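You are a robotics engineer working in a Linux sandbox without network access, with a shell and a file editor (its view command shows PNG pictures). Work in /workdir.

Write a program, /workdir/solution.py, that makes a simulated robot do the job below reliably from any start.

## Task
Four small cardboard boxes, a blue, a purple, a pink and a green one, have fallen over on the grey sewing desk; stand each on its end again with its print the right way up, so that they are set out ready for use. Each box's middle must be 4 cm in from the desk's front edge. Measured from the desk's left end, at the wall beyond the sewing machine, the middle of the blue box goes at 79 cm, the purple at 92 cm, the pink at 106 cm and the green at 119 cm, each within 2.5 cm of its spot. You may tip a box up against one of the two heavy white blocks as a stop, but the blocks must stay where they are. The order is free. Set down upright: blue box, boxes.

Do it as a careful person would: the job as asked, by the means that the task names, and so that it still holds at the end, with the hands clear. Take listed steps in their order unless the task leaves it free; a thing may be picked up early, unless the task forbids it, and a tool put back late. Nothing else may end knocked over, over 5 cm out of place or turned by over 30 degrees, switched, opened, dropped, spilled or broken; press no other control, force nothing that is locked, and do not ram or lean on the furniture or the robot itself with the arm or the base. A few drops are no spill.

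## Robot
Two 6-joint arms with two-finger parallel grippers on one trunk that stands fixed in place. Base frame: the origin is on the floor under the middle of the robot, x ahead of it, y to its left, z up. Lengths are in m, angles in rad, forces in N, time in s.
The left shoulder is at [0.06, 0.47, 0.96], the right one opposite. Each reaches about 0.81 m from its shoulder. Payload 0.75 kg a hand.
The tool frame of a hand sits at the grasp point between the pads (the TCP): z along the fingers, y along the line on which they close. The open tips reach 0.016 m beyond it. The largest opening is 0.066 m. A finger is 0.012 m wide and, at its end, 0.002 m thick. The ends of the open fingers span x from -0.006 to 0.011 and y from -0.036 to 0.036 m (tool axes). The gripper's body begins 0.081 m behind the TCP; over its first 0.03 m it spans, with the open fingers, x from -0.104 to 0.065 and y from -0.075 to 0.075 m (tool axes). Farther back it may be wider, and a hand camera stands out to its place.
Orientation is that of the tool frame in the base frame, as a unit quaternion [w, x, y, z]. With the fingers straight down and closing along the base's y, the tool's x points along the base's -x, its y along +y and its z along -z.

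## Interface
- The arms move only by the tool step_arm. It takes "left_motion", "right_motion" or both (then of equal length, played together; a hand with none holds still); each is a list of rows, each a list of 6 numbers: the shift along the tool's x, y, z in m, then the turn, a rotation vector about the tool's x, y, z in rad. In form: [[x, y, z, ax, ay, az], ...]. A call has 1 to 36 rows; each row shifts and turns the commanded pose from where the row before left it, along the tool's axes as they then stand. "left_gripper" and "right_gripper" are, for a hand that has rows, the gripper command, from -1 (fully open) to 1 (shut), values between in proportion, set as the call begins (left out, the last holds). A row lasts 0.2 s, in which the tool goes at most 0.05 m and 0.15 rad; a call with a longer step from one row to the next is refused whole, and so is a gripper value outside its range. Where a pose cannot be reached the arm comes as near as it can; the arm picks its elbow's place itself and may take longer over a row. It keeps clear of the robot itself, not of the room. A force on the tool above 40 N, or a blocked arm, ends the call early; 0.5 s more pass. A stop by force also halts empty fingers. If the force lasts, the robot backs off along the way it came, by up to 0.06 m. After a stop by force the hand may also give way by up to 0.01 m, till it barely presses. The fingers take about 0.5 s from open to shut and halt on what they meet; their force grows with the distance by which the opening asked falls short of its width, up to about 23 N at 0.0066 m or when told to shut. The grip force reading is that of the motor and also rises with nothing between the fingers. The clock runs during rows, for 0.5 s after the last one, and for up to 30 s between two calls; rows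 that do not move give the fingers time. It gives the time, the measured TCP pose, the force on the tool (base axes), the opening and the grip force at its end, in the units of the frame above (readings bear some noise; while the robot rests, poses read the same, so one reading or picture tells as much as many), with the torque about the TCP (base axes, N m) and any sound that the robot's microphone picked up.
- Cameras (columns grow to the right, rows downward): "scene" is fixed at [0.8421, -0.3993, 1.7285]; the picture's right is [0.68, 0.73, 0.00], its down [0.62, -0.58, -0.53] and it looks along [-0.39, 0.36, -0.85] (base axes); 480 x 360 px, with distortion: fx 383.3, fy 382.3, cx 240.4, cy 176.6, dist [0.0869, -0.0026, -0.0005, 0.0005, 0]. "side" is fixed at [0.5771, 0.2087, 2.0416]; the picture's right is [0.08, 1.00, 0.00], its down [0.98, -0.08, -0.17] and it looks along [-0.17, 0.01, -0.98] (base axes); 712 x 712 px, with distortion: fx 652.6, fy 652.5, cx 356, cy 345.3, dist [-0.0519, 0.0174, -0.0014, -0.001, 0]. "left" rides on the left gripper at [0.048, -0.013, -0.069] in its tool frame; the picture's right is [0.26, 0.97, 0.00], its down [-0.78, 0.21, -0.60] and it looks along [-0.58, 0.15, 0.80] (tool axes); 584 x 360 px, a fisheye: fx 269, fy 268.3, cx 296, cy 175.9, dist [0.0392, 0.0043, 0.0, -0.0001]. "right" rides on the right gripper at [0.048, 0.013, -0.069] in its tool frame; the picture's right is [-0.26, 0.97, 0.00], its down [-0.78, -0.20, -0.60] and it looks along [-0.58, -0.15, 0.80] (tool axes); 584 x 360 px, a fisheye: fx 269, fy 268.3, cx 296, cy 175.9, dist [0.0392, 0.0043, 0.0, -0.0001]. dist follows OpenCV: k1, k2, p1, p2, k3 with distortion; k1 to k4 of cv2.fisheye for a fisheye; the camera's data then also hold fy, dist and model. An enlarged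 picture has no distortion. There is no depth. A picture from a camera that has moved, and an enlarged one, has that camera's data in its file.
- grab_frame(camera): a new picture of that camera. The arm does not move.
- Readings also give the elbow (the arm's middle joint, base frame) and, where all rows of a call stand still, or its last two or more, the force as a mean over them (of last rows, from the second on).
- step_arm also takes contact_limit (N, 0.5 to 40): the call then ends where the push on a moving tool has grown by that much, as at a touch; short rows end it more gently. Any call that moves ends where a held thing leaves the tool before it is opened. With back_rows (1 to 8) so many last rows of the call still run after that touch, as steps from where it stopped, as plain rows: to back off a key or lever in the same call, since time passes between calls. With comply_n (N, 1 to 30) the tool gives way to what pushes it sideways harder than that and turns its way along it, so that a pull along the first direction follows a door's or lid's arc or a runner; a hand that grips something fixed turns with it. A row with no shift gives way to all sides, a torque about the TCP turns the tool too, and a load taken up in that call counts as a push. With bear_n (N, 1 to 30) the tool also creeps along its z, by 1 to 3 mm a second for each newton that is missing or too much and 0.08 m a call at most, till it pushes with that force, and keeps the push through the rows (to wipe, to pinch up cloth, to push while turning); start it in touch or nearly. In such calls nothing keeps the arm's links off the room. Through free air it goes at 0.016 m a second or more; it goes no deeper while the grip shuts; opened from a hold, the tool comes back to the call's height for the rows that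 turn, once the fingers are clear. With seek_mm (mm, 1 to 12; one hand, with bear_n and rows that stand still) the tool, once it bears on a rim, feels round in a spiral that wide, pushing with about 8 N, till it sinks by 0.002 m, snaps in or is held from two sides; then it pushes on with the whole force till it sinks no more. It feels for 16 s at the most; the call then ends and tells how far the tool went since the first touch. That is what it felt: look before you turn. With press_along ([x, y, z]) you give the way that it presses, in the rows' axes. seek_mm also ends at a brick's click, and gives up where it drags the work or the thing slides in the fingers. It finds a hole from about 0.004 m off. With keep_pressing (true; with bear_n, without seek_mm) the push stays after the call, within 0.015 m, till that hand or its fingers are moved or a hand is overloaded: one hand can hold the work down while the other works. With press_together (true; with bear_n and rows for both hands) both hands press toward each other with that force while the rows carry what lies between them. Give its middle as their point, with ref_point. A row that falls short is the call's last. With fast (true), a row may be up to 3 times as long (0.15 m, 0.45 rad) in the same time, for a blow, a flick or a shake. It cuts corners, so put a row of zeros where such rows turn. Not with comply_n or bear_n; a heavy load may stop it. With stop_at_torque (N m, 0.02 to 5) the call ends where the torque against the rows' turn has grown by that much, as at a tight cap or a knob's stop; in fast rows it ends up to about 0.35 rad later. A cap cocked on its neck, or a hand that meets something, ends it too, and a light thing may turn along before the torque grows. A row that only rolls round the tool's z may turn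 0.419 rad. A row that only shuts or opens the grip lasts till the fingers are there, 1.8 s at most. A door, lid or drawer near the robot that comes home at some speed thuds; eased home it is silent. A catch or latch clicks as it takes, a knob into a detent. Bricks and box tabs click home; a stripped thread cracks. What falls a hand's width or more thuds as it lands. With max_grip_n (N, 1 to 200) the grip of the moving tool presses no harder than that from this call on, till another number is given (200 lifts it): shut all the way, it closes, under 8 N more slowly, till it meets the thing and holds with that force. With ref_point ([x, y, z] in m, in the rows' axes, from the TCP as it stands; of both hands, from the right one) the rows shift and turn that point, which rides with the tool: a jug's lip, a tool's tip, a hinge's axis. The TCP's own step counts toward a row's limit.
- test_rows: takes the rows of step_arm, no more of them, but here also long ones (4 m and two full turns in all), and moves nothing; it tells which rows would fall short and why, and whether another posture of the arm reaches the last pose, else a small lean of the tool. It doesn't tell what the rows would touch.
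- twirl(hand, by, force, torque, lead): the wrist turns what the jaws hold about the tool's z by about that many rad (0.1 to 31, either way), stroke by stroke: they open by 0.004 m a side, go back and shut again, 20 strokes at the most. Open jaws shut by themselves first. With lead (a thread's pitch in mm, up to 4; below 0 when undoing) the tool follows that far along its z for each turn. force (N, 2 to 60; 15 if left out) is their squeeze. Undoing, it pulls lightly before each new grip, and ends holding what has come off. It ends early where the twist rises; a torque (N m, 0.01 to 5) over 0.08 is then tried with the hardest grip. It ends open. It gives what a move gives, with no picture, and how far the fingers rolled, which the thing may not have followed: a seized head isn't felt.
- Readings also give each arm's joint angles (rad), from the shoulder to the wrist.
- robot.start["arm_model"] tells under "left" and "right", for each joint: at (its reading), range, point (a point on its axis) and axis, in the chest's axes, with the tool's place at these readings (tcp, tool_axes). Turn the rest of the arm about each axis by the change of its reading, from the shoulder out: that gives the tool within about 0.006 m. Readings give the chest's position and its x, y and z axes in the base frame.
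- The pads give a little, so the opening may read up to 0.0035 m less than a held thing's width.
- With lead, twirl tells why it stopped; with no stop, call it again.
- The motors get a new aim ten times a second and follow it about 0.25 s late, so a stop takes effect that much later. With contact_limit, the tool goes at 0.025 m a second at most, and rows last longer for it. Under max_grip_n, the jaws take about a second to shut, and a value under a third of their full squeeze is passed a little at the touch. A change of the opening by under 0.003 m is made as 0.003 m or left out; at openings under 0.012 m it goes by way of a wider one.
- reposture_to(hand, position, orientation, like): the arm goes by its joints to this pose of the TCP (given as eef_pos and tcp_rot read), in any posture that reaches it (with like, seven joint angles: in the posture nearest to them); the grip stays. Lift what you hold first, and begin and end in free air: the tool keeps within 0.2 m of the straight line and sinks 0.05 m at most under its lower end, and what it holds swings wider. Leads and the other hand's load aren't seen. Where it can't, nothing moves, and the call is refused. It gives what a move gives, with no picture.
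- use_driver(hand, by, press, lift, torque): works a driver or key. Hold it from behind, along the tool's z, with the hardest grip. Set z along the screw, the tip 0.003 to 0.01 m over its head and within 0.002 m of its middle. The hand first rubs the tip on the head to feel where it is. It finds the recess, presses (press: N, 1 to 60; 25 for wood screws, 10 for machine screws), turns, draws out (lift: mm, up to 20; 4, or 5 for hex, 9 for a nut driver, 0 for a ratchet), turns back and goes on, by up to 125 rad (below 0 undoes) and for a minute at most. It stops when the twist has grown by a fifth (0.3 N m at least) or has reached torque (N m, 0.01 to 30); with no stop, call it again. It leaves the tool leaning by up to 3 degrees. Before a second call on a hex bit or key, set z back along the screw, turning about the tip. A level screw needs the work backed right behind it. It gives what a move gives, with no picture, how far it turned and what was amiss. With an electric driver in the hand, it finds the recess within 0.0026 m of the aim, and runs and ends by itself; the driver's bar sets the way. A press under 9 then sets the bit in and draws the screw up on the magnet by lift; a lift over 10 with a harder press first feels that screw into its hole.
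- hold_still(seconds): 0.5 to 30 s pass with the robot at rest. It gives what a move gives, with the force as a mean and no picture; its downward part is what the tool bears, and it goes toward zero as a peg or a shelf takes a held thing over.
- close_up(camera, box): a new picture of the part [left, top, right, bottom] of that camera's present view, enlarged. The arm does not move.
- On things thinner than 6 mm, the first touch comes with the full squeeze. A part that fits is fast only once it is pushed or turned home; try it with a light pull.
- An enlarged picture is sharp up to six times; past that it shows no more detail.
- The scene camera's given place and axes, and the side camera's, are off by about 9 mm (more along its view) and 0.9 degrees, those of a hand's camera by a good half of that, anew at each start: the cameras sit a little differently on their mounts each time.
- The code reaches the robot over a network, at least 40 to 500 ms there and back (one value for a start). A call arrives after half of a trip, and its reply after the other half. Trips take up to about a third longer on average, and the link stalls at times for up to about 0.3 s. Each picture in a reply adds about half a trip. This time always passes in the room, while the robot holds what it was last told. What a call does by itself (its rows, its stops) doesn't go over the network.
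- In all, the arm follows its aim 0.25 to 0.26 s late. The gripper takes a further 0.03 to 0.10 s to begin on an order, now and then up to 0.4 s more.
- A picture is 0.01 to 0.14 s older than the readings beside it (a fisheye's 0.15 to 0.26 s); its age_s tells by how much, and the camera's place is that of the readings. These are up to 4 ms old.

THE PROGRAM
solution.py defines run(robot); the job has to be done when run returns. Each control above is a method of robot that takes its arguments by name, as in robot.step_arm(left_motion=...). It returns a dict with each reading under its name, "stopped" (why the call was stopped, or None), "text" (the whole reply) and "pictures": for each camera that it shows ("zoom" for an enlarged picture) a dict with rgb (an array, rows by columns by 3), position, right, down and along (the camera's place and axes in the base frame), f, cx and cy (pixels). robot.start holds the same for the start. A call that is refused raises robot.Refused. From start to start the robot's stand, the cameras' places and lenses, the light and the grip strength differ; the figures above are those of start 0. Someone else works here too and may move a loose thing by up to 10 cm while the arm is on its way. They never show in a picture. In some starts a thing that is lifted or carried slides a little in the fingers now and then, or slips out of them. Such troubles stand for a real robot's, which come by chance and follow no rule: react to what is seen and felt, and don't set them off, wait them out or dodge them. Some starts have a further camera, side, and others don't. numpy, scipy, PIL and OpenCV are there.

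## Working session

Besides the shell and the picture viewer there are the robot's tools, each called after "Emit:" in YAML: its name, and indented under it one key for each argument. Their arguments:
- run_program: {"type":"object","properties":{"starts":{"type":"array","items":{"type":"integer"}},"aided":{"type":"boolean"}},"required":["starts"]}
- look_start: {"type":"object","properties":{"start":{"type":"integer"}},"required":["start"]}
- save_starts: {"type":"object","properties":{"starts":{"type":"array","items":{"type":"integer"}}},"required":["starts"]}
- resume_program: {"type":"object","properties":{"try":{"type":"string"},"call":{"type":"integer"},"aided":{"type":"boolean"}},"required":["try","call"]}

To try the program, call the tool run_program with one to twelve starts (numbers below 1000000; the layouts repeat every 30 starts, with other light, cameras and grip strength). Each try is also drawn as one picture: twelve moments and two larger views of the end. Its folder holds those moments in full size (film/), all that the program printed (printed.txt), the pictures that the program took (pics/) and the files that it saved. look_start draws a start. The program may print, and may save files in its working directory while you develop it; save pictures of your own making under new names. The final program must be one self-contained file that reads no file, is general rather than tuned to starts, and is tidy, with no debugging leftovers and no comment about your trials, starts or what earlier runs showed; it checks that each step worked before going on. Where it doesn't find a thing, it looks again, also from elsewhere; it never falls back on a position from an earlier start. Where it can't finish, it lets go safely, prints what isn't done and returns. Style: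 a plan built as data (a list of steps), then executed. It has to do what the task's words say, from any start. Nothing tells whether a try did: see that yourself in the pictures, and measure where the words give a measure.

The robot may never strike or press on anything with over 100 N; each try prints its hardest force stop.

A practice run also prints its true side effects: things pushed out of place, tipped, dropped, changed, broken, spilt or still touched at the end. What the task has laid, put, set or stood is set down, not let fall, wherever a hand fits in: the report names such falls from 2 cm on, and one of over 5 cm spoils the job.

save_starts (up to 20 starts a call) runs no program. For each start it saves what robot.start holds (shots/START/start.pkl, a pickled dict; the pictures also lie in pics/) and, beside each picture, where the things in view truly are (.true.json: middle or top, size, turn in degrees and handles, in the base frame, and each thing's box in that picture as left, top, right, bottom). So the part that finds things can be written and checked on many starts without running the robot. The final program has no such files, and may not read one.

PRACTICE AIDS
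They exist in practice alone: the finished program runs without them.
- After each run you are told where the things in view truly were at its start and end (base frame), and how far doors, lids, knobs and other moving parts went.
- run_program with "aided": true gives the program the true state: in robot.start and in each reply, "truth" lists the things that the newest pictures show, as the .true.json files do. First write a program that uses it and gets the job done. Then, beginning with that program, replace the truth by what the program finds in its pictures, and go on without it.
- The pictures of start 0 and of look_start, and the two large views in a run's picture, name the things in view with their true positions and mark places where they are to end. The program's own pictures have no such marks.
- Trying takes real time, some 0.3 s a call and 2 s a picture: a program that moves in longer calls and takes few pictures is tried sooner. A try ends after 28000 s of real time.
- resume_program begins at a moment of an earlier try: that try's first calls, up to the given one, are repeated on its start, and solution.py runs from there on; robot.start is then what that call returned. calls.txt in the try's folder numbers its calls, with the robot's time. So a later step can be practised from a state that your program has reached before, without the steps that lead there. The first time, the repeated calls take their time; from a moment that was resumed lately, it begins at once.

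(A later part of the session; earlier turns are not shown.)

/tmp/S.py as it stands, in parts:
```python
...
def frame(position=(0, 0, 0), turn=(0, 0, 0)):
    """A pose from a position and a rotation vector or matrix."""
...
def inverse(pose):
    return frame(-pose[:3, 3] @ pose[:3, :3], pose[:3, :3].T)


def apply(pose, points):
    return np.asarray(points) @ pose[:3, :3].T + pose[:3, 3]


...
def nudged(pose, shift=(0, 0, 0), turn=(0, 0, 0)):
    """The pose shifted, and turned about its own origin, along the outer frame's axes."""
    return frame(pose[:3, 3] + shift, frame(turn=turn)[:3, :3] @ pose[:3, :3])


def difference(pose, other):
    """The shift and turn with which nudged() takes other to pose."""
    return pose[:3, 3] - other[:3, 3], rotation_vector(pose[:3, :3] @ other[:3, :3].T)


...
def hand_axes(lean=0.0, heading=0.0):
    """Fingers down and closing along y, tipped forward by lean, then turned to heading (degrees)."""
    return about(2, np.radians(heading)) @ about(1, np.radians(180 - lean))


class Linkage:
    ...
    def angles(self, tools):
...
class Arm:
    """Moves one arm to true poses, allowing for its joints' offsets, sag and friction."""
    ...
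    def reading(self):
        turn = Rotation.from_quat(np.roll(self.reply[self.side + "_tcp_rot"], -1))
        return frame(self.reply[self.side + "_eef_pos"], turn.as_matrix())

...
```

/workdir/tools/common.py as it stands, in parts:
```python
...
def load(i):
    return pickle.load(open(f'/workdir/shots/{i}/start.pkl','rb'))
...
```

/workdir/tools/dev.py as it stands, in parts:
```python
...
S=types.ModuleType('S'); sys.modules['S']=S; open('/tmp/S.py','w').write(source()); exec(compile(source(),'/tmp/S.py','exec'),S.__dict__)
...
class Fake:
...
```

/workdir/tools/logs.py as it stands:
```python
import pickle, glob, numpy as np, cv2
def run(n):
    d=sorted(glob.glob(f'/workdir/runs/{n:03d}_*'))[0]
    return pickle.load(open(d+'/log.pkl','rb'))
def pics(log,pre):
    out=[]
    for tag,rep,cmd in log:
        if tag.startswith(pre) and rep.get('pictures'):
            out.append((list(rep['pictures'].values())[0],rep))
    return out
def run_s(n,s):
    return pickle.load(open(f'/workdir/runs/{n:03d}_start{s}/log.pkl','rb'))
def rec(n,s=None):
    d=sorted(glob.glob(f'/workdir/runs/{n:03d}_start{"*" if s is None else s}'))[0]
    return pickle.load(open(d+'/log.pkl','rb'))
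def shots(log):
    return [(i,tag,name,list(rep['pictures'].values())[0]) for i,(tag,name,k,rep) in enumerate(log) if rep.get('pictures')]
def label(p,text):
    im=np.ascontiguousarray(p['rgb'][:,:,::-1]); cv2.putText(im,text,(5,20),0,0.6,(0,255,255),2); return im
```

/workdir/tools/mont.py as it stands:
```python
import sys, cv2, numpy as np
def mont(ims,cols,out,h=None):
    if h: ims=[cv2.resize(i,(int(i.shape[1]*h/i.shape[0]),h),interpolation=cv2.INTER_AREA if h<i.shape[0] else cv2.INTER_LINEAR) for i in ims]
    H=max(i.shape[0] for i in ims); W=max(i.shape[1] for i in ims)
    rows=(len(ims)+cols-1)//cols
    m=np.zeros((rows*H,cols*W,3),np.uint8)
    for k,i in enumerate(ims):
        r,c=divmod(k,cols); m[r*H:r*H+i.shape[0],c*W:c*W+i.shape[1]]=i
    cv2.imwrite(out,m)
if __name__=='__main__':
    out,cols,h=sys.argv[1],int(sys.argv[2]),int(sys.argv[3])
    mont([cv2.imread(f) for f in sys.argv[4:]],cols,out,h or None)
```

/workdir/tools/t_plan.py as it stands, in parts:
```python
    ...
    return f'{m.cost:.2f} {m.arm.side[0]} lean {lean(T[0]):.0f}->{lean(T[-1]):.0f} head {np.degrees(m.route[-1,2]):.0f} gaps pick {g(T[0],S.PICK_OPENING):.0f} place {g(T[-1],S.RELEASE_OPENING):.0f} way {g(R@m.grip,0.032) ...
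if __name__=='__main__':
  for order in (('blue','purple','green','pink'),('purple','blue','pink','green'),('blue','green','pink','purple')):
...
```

View /workdir/view/a.png

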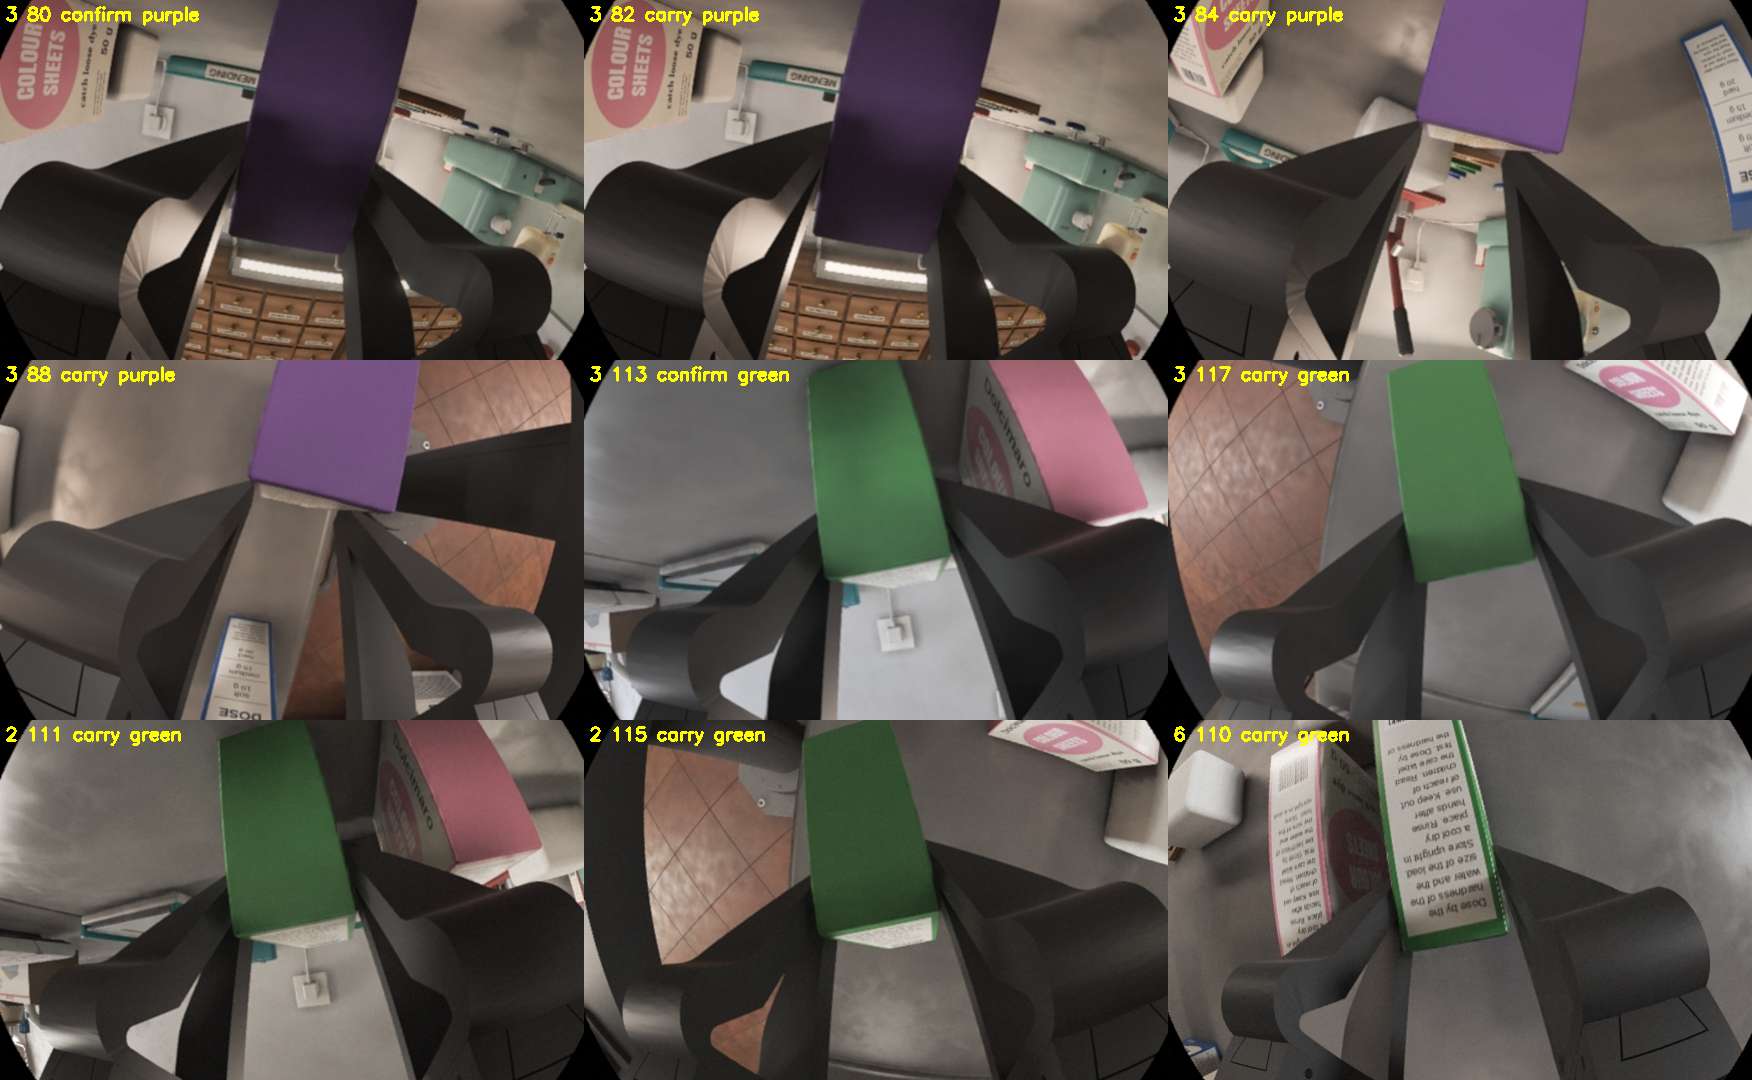

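```bash
cd /workdir && cat > /tmp/a.py <<'E'
import sys; sys.path.insert(0,'/workdir/tools')
from dev import *
for s,idx in((3,range(79,96)),(3,range(112,122))):
    st,log=rec(9,s)
    for i in idx:
        t,n,k,rep=log[i]; h='left' if 'purple' in t else 'right'
        if n=='grab_frame':
            p=rep['pictures'][h]; e=np.array(p['position'])
            b=min([x for x in rep['truth'] if x.get('size')==[0.07,0.032,0.105]],key=lambda x:np.linalg.norm(x['centre']-e))
            print(i,t,b['centre'],b['yaw'],b['tilt'],b['foot_top_z'],'in tool',S.apply(S.inverse(T),b['centre'])*1000)
        elif n=='step_arm':
            T=S.frame(rep[h+'_eef_pos'],S.Rotation.from_quat(np.roll(rep[h+'_tcp_rot'],-1)).as_matrix())
            print(i,t,len(k[h+'_motion']),rep['clock'],rep[h+'_ft_force'],rep[h+'_opening'],rep[h+'_grasp_force'],rep['stopped'],[l for l in rep['text'].split('\n') if 'sound' in l or 'hear' in l])
E
python3 /tmp/a.py | cut -c1-170
```

```text
79 confirm purple 5 164.6 [-4.3, 6.7, 7.2] 0.0312 8.4 None []
80 confirm purple [0.54, 0.12, 0.755] 95.0 90 [0.72, 0.79] in tool [10.327 -2.119 36.011]
81 carry purple 2 165.7 [8.4, -10.2, -13.4] 0.0312 8.1 None []
82 carry purple [0.532, 0.124, 0.756] -50.0 89 [0.721, 0.792] in tool [10.405 -1.747 35.588]
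83 carry purple 17 169.9 [0.0, 0.0, -10.1] 0.0314 5.6 None []
84 carry purple [0.47, 0.116, 0.778] 25.0 64 [0.723, 0.833] in tool [30.473  0.169 40.564]
85 carry purple 19 174.5 [17.5, -14.2, -6.1] 0.0314 5.7 None []
86 carry purple [0.426, 0.092, 0.79] 64.0 17 [0.73, 0.85] in tool [29.661  0.971 41.742]
87 carry purple 8 176.8 [13.0, -8.5, -8.4] 0.0314 5.9 None []
88 carry purple [0.383, 0.088, 0.792] 90.0 2 [0.738, 0.846] in tool [30.028  1.617 41.402]
89 set_down purple 2 178.0 [1.9, -1.6, 5.8] 0.0314 5.5 None []
90 set_down purple 2 178.9 [-7.6, 4.0, 4.5] 0.0314 5.5 None []
91 set_down purple 2 179.9 [-11.1, 5.8, 2.9] 0.0314 5.6 None []
92 set_down purple 2 180.9 [-11.9, 6.2, 2.9] 0.0314 5.5 None []
93 set_down purple 5 182.5 [-8.5, 8.9, 14.4] 0.0314 6.1 None []
94 set_down purple 5 185.1 [-2.3, 1.7, 1.9] 0.0543 0.2 None []
95 set_down purple 7 187.1 [10.9, -8.8, -9.0] 0.0543 0.0 None []
112 confirm green 5 216.0 [-10.0, -12.1, 5.6] 0.0315 4.6 None []
113 confirm green [0.54, -0.079, 0.755] 89.0 90 [0.72, 0.79] in tool [-15.326 -16.817  45.211]
114 carry green 3 217.3 [12.1, 13.8, -11.2] 0.0315 5.0 None []
115 carry green [0.536, -0.085, 0.765] 171.0 94 [0.726, 0.804] in tool [-15.368 -17.582  46.03 ]
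116 carry green 27 223.5 [19.4, 13.9, -4.2] 0.0315 4.3 None []
117 carry green [0.458, -0.133, 0.801] -55.0 29 [0.738, 0.864] in tool [-11.667  -4.568  40.368]
118 carry green 4 225.1 [15.9, 11.2, -5.0] 0.0315 4.8 None []
119 carry green [0.427, -0.132, 0.798] -67.0 23 [0.736, 0.86] in tool [-12.39   -3.747  43.891]
120 carry green 11 228.1 [11.4, 6.2, -7.9] 0.0315 4.6 None []
121 carry green [0.386, -0.157, 0.797] -90.0 1 [0.744, 0.85] in tool [-7.086  3.127 42.406]
```

```bash
cd /workdir && cat > tools/t_fric.py <<'E'
import sys; sys.path.insert(0,'/workdir/tools')
from dev import *
def series(n,s):
    st,log=rec(n,s); f=Fake(st); out={}
    for h in('left','right'):
        a=S.Arm(f,h); told=a.reading(); D=[]
        for t,nm,k,rep in log:
            if nm=='step_arm' and h+'_motion' in k:
                path=[]
                for r in k[h+'_motion']: told=told@S.frame(r[:3],r[3:]); path.append(told)
                a.reply=rep; D.append((t,a.linkage.angles(np.array(path)),a.linkage.angles(a.reading())))
        out[h]=D
    return out
if __name__=='__main__':
    R={s:series(9,s) for s in range(1,11)}; pickle.dump(R,open('/tmp/fric.pkl','wb'))
    ims=[]
    for s in (1,3,6):
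      for h in('left',):
        D=R[s][h]
        for j in range(6):
            im=np.full((260,280,3),255,np.uint8); im[130]=180; im[:,140]=180
            for k in range(1,len(D)):
                e=np.degrees(D[k][1][-1,j]-D[k][2][j]); d=np.degrees(D[k][2][j]-D[k-1][2][j])
                cv2.circle(im,(int(140+np.sign(d)*np.sqrt(abs(d))*25),int(130-e*60)),2,(0,0,255) if 'carry' in D[k][0] else (200,0,0),-1)
            cv2.putText(im,f'{s} {h} j{j}',(4,14),0,0.5,(0,0,0)); ims.append(im)
    mont(ims,6,'/workdir/view/a.png')
E
python3 tools/t_fric.py
```

```text
(no output)
```

View /workdir/view/a.png

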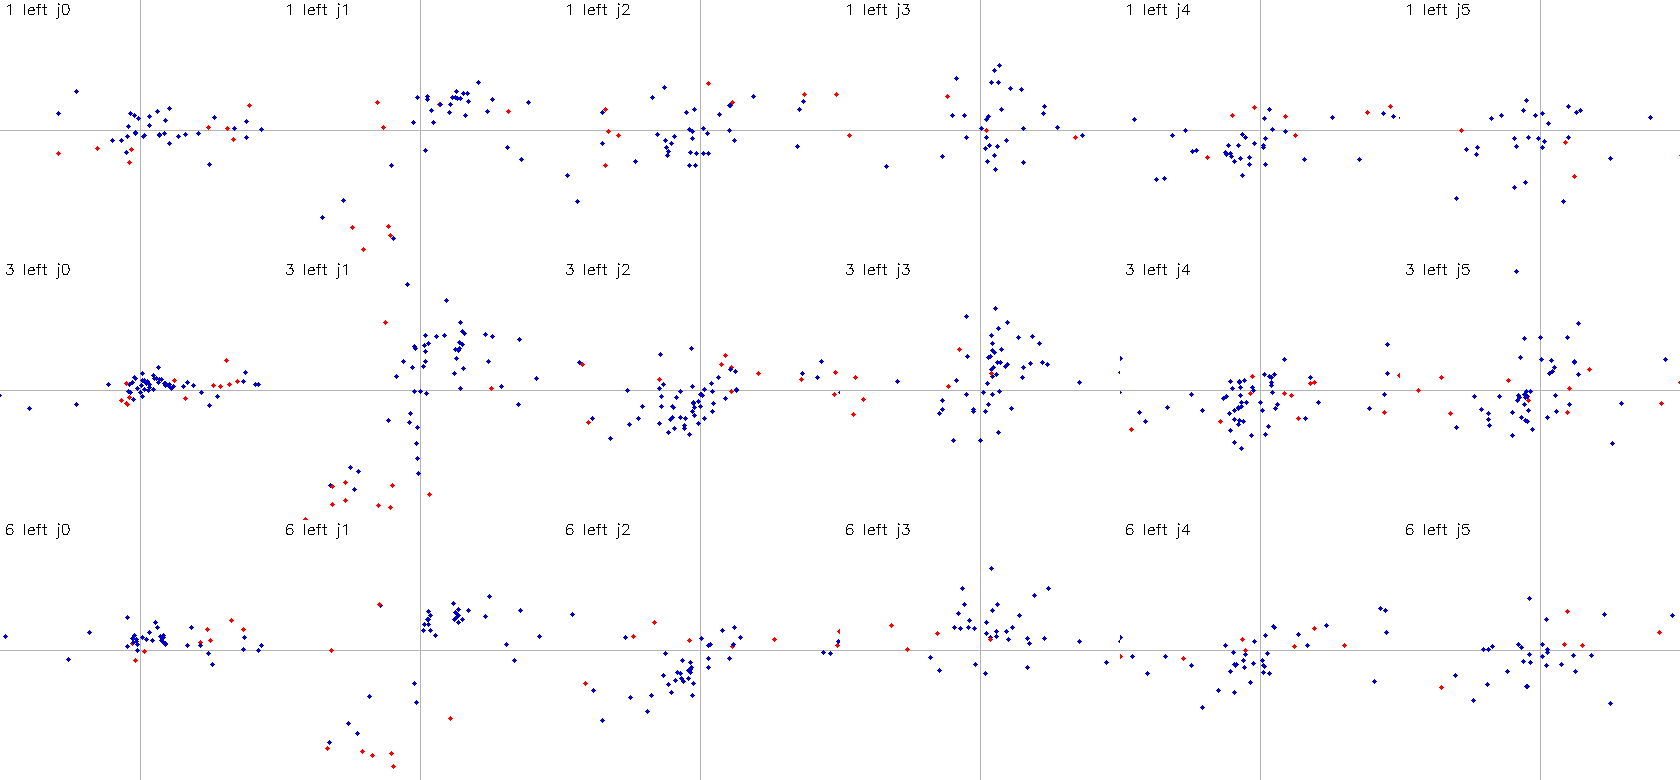

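```bash
cd /workdir && cat > /tmp/a.py <<'E'
import sys; sys.path.insert(0,'/workdir/tools')
from dev import *
from scipy.optimize import least_squares
out={}
for s in range(1,11):
    st,log=rec(9,s); f=Fake(st)
    for h in('left','right'):
        a=S.Arm(f,h); told=a.reading(); P=[];ends=[];Q=[];J=[]; T0=told.copy()
        for t,nm,k,rep in log:
            if nm=='step_arm' and h+'_motion' in k:
                for r in k[h+'_motion']: told=told@S.frame(r[:3],r[3:]); P.append(told)
                a.reply=rep; ends.append(len(P)-1); Q.append(a.linkage.angles(a.reading())); J.append(rep[h+'_joint angles'])
        out[s,h]=(a.linkage,T0,np.array(P),np.array(ends),np.array(Q),np.array(J))
pickle.dump(out,open('/tmp/fric.pkl','wb'))
E
python3 /tmp/a.py; cat > /tmp/b.py <<'E'
import sys; sys.path.insert(0,'/workdir/tools')
from dev import *
from scipy.optimize import least_squares
out=pickle.load(open('/tmp/fric.pkl','rb'))
def sim(L,T0,P,ends,x,mode):
    if mode: P=S.nudged(T0,x[18:21]*0.01,np.radians(x[21:24]))@S.inverse(T0)@P
    C=L.angles(P); w=P[:,:3,3]-0.1*P[:,:3,2]-L.shoulder; r=np.hypot(w[:,0],w[:,1])-0.5
    bias=np.tile(x[:6],(len(C),1)); band=np.tile(np.abs(x[6:12]),(len(C),1))
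    bias[:,1]+=x[12]*r; band[:,1]+=x[13]*r
    lo,hi=C-np.radians(bias+band),C-np.radians(bias-band); q=C[0]; Q=np.zeros_like(C)
    for k in range(len(C)): q=np.minimum(np.maximum(q,lo[k]),hi[k]); Q[k]=q
    return Q[ends]
for key in [(1,'left'),(1,'right'),(3,'left'),(3,'right'),(6,'left'),(8,'left'),(9,'right')]:
    L,T0,P,ends,Q,J=out[key]
    J=J[:,[0,1,3,4,5,6]]; sg=np.sign([np.corrcoef(J[:,j],Q[:,j])[0,1] for j in range(6)]); J=J*sg; J+=np.median(Q-J,axis=0)
    for mode in (0,1):
        x0=np.zeros(24); x0[6:12]=[.1,1,.4,.2,.3,.2]
        r=least_squares(lambda x:np.r_[np.degrees(sim(L,T0,P,ends,x,mode)-J).ravel(),0.03*(x-x0)],x0,diff_step=None,loss='soft_l1',f_scale=0.2,max_nfev=12)
        e=np.degrees(sim(L,T0,P,ends,r.x,mode)-J)
        print(key,mode,'bias',r.x[:6].round(2),'band',np.abs(r.x[6:12]).round(2),r.x[12:14].round(1),'rms',e.std(axis=0).round(2),r.x[18:].round(2) if mode else '')
    print('    q-vs-joints',np.degrees(Q-J).std(axis=0).round(2),'start rot',np.degrees(S.difference(S.frame(turn=S.hand_axes(0)),T0)[1]).round(2))
E
python3 /tmp/b.py
```

```text
(1, 'left') 0 bias [-0.04 -0.76  0.03  0.05 -0.09 -0.07] band [0.02 1.19 0.35 0.02 0.26 0.21] [-3.3  3.1] rms [0.27 0.29 0.29 0.46 0.24 0.46] 
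(1, 'left') 1 bias [-0.02 -1.63 -0.2   0.02  0.04 -0.01] band [0.12 1.18 0.36 0.12 0.24 0.11] [-4.   2.6] rms [0.2  0.22 0.28 0.3  0.23 0.36] [-0.02  0.11  0.66 -0.74 -0.69 -0.02]
    q-vs-joints [0.05 0.05 0.07 0.08 0.08 0.11] start rot [-0.34 -0.34  0.11]
(1, 'right') 0 bias [-0.05 -0.55  0.03 -0.21 -0.07 -0.03] band [0.06 1.31 0.27 0.17 0.23 0.4 ] [-3.7  1.5] rms [0.17 0.21 0.26 0.35 0.21 0.4 ] 
(1, 'right') 1 bias [ 0.02 -1.4  -0.29 -0.09  0.1  -0.02] band [0.1  1.31 0.3  0.19 0.21 0.18] [-3.7  1.9] rms [0.16 0.21 0.28 0.31 0.22 0.32] [-0.07 -0.04  0.81  0.85 -0.57 -0.05]
    q-vs-joints [0.05 0.05 0.06 0.1  0.08 0.12] start rot [ 0.46 -0.23  0.  ]
(3, 'left') 0 bias [ 0.02 -0.57 -0.15  0.17 -0.08 -0.02] band [0.08 1.21 0.27 0.2  0.2  0.29] [-3.5  1.6] rms [0.14 0.29 0.27 0.43 0.29 0.38] 
(3, 'left') 1 bias [-0.01 -1.48 -0.45  0.07  0.1   0.07] band [0.17 1.23 0.27 0.21 0.21 0.16] [-3.9  1.5] rms [0.1  0.21 0.23 0.25 0.23 0.34] [-0.04  0.1   0.82 -0.85 -0.7  -0.01]
    q-vs-joints [0.05 0.04 0.06 0.09 0.08 0.1 ] start rot [-0.46 -0.34  0.11]
(3, 'right') 0 bias [ 0.01 -0.54 -0.1  -0.24 -0.16  0.07] band [0.12 1.21 0.33 0.12 0.17 0.23] [-2.7  3. ] rms [0.1  0.44 0.7  0.35 0.35 0.32] 
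(3, 'right') 1 bias [ 0.07 -1.52 -0.43  0.19  0.09 -0.03] band [0.18 1.19 0.36 0.21 0.2  0.05] [-2.8  2.8] rms [0.11 0.37 0.56 0.25 0.27 0.32] [-0.1  -0.17  0.97  1.09 -0.61 -0.07]
    q-vs-joints [0.04 0.05 0.09 0.1  0.09 0.11] start rot [ 0.57 -0.46 -0.11]
(6, 'left') 0 bias [ 0.16 -0.67 -0.18  0.26  0.01 -0.01] band [0.   1.2  0.32 0.04 0.23 0.2 ] [-2.7  2.4] rms [0.17 0.19 0.19 0.39 0.2  0.35] 
(6, 'left') 1 bias [ 0.02 -1.48 -0.28  0.04  0.08  0.04] band [0.12 1.2  0.34 0.14 0.25 0.14] [-3.3  1.9] rms [0.1  0.12 0.17 0.21 0.2  0.24] [-0.11  0.06  0.61 -0.72 -0.65  0.01]
    q-vs-joints [0.04 0.05 0.07 0.07 0.09 0.08] start rot [-0.46 -0.46  0.11]
(8, 'left') 0 bias [-0.03 -0.53  0.05  0.34  0.04 -0.23] band [0.16 1.32 0.34 0.06 0.27 0.22] [-1.4  4.3] rms [0.24 0.29 0.31 0.48 0.38 0.41] 
(8, 'left') 1 bias [ 0.02 -1.35 -0.19  0.07  0.01 -0.04] band [0.16 1.27 0.35 0.14 0.22 0.19] [-2.1  2.7] rms [0.17 0.19 0.27 0.3  0.24 0.31] [-0.02  0.12  0.75 -1.05 -0.6  -0.05]
    q-vs-joints [0.05 0.05 0.06 0.09 0.06 0.1 ] start rot [-0.57 -0.34 -0.  ]
(9, 'right') 0 bias [-0.12 -0.73  0.21 -0.39 -0.08  0.1 ] band [0.09 1.17 0.37 0.18 0.24 0.2 ] [-3.2  3. ] rms [0.11 0.2  0.28 0.29 0.27 0.25] 
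(9, 'right') 1 bias [-0.08 -1.27 -0.21 -0.09  0.01 -0.08] band [0.08 1.19 0.41 0.22 0.22 0.15] [-3.2  2.5] rms [0.09 0.19 0.25 0.24 0.18 0.24] [-0.02 -0.03  0.66  0.83 -0.46  0.08]
    q-vs-joints [0.04 0.05 0.07 0.1  0.08 0.1 ] start rot [ 0.69 -0.34  0.  ]
```

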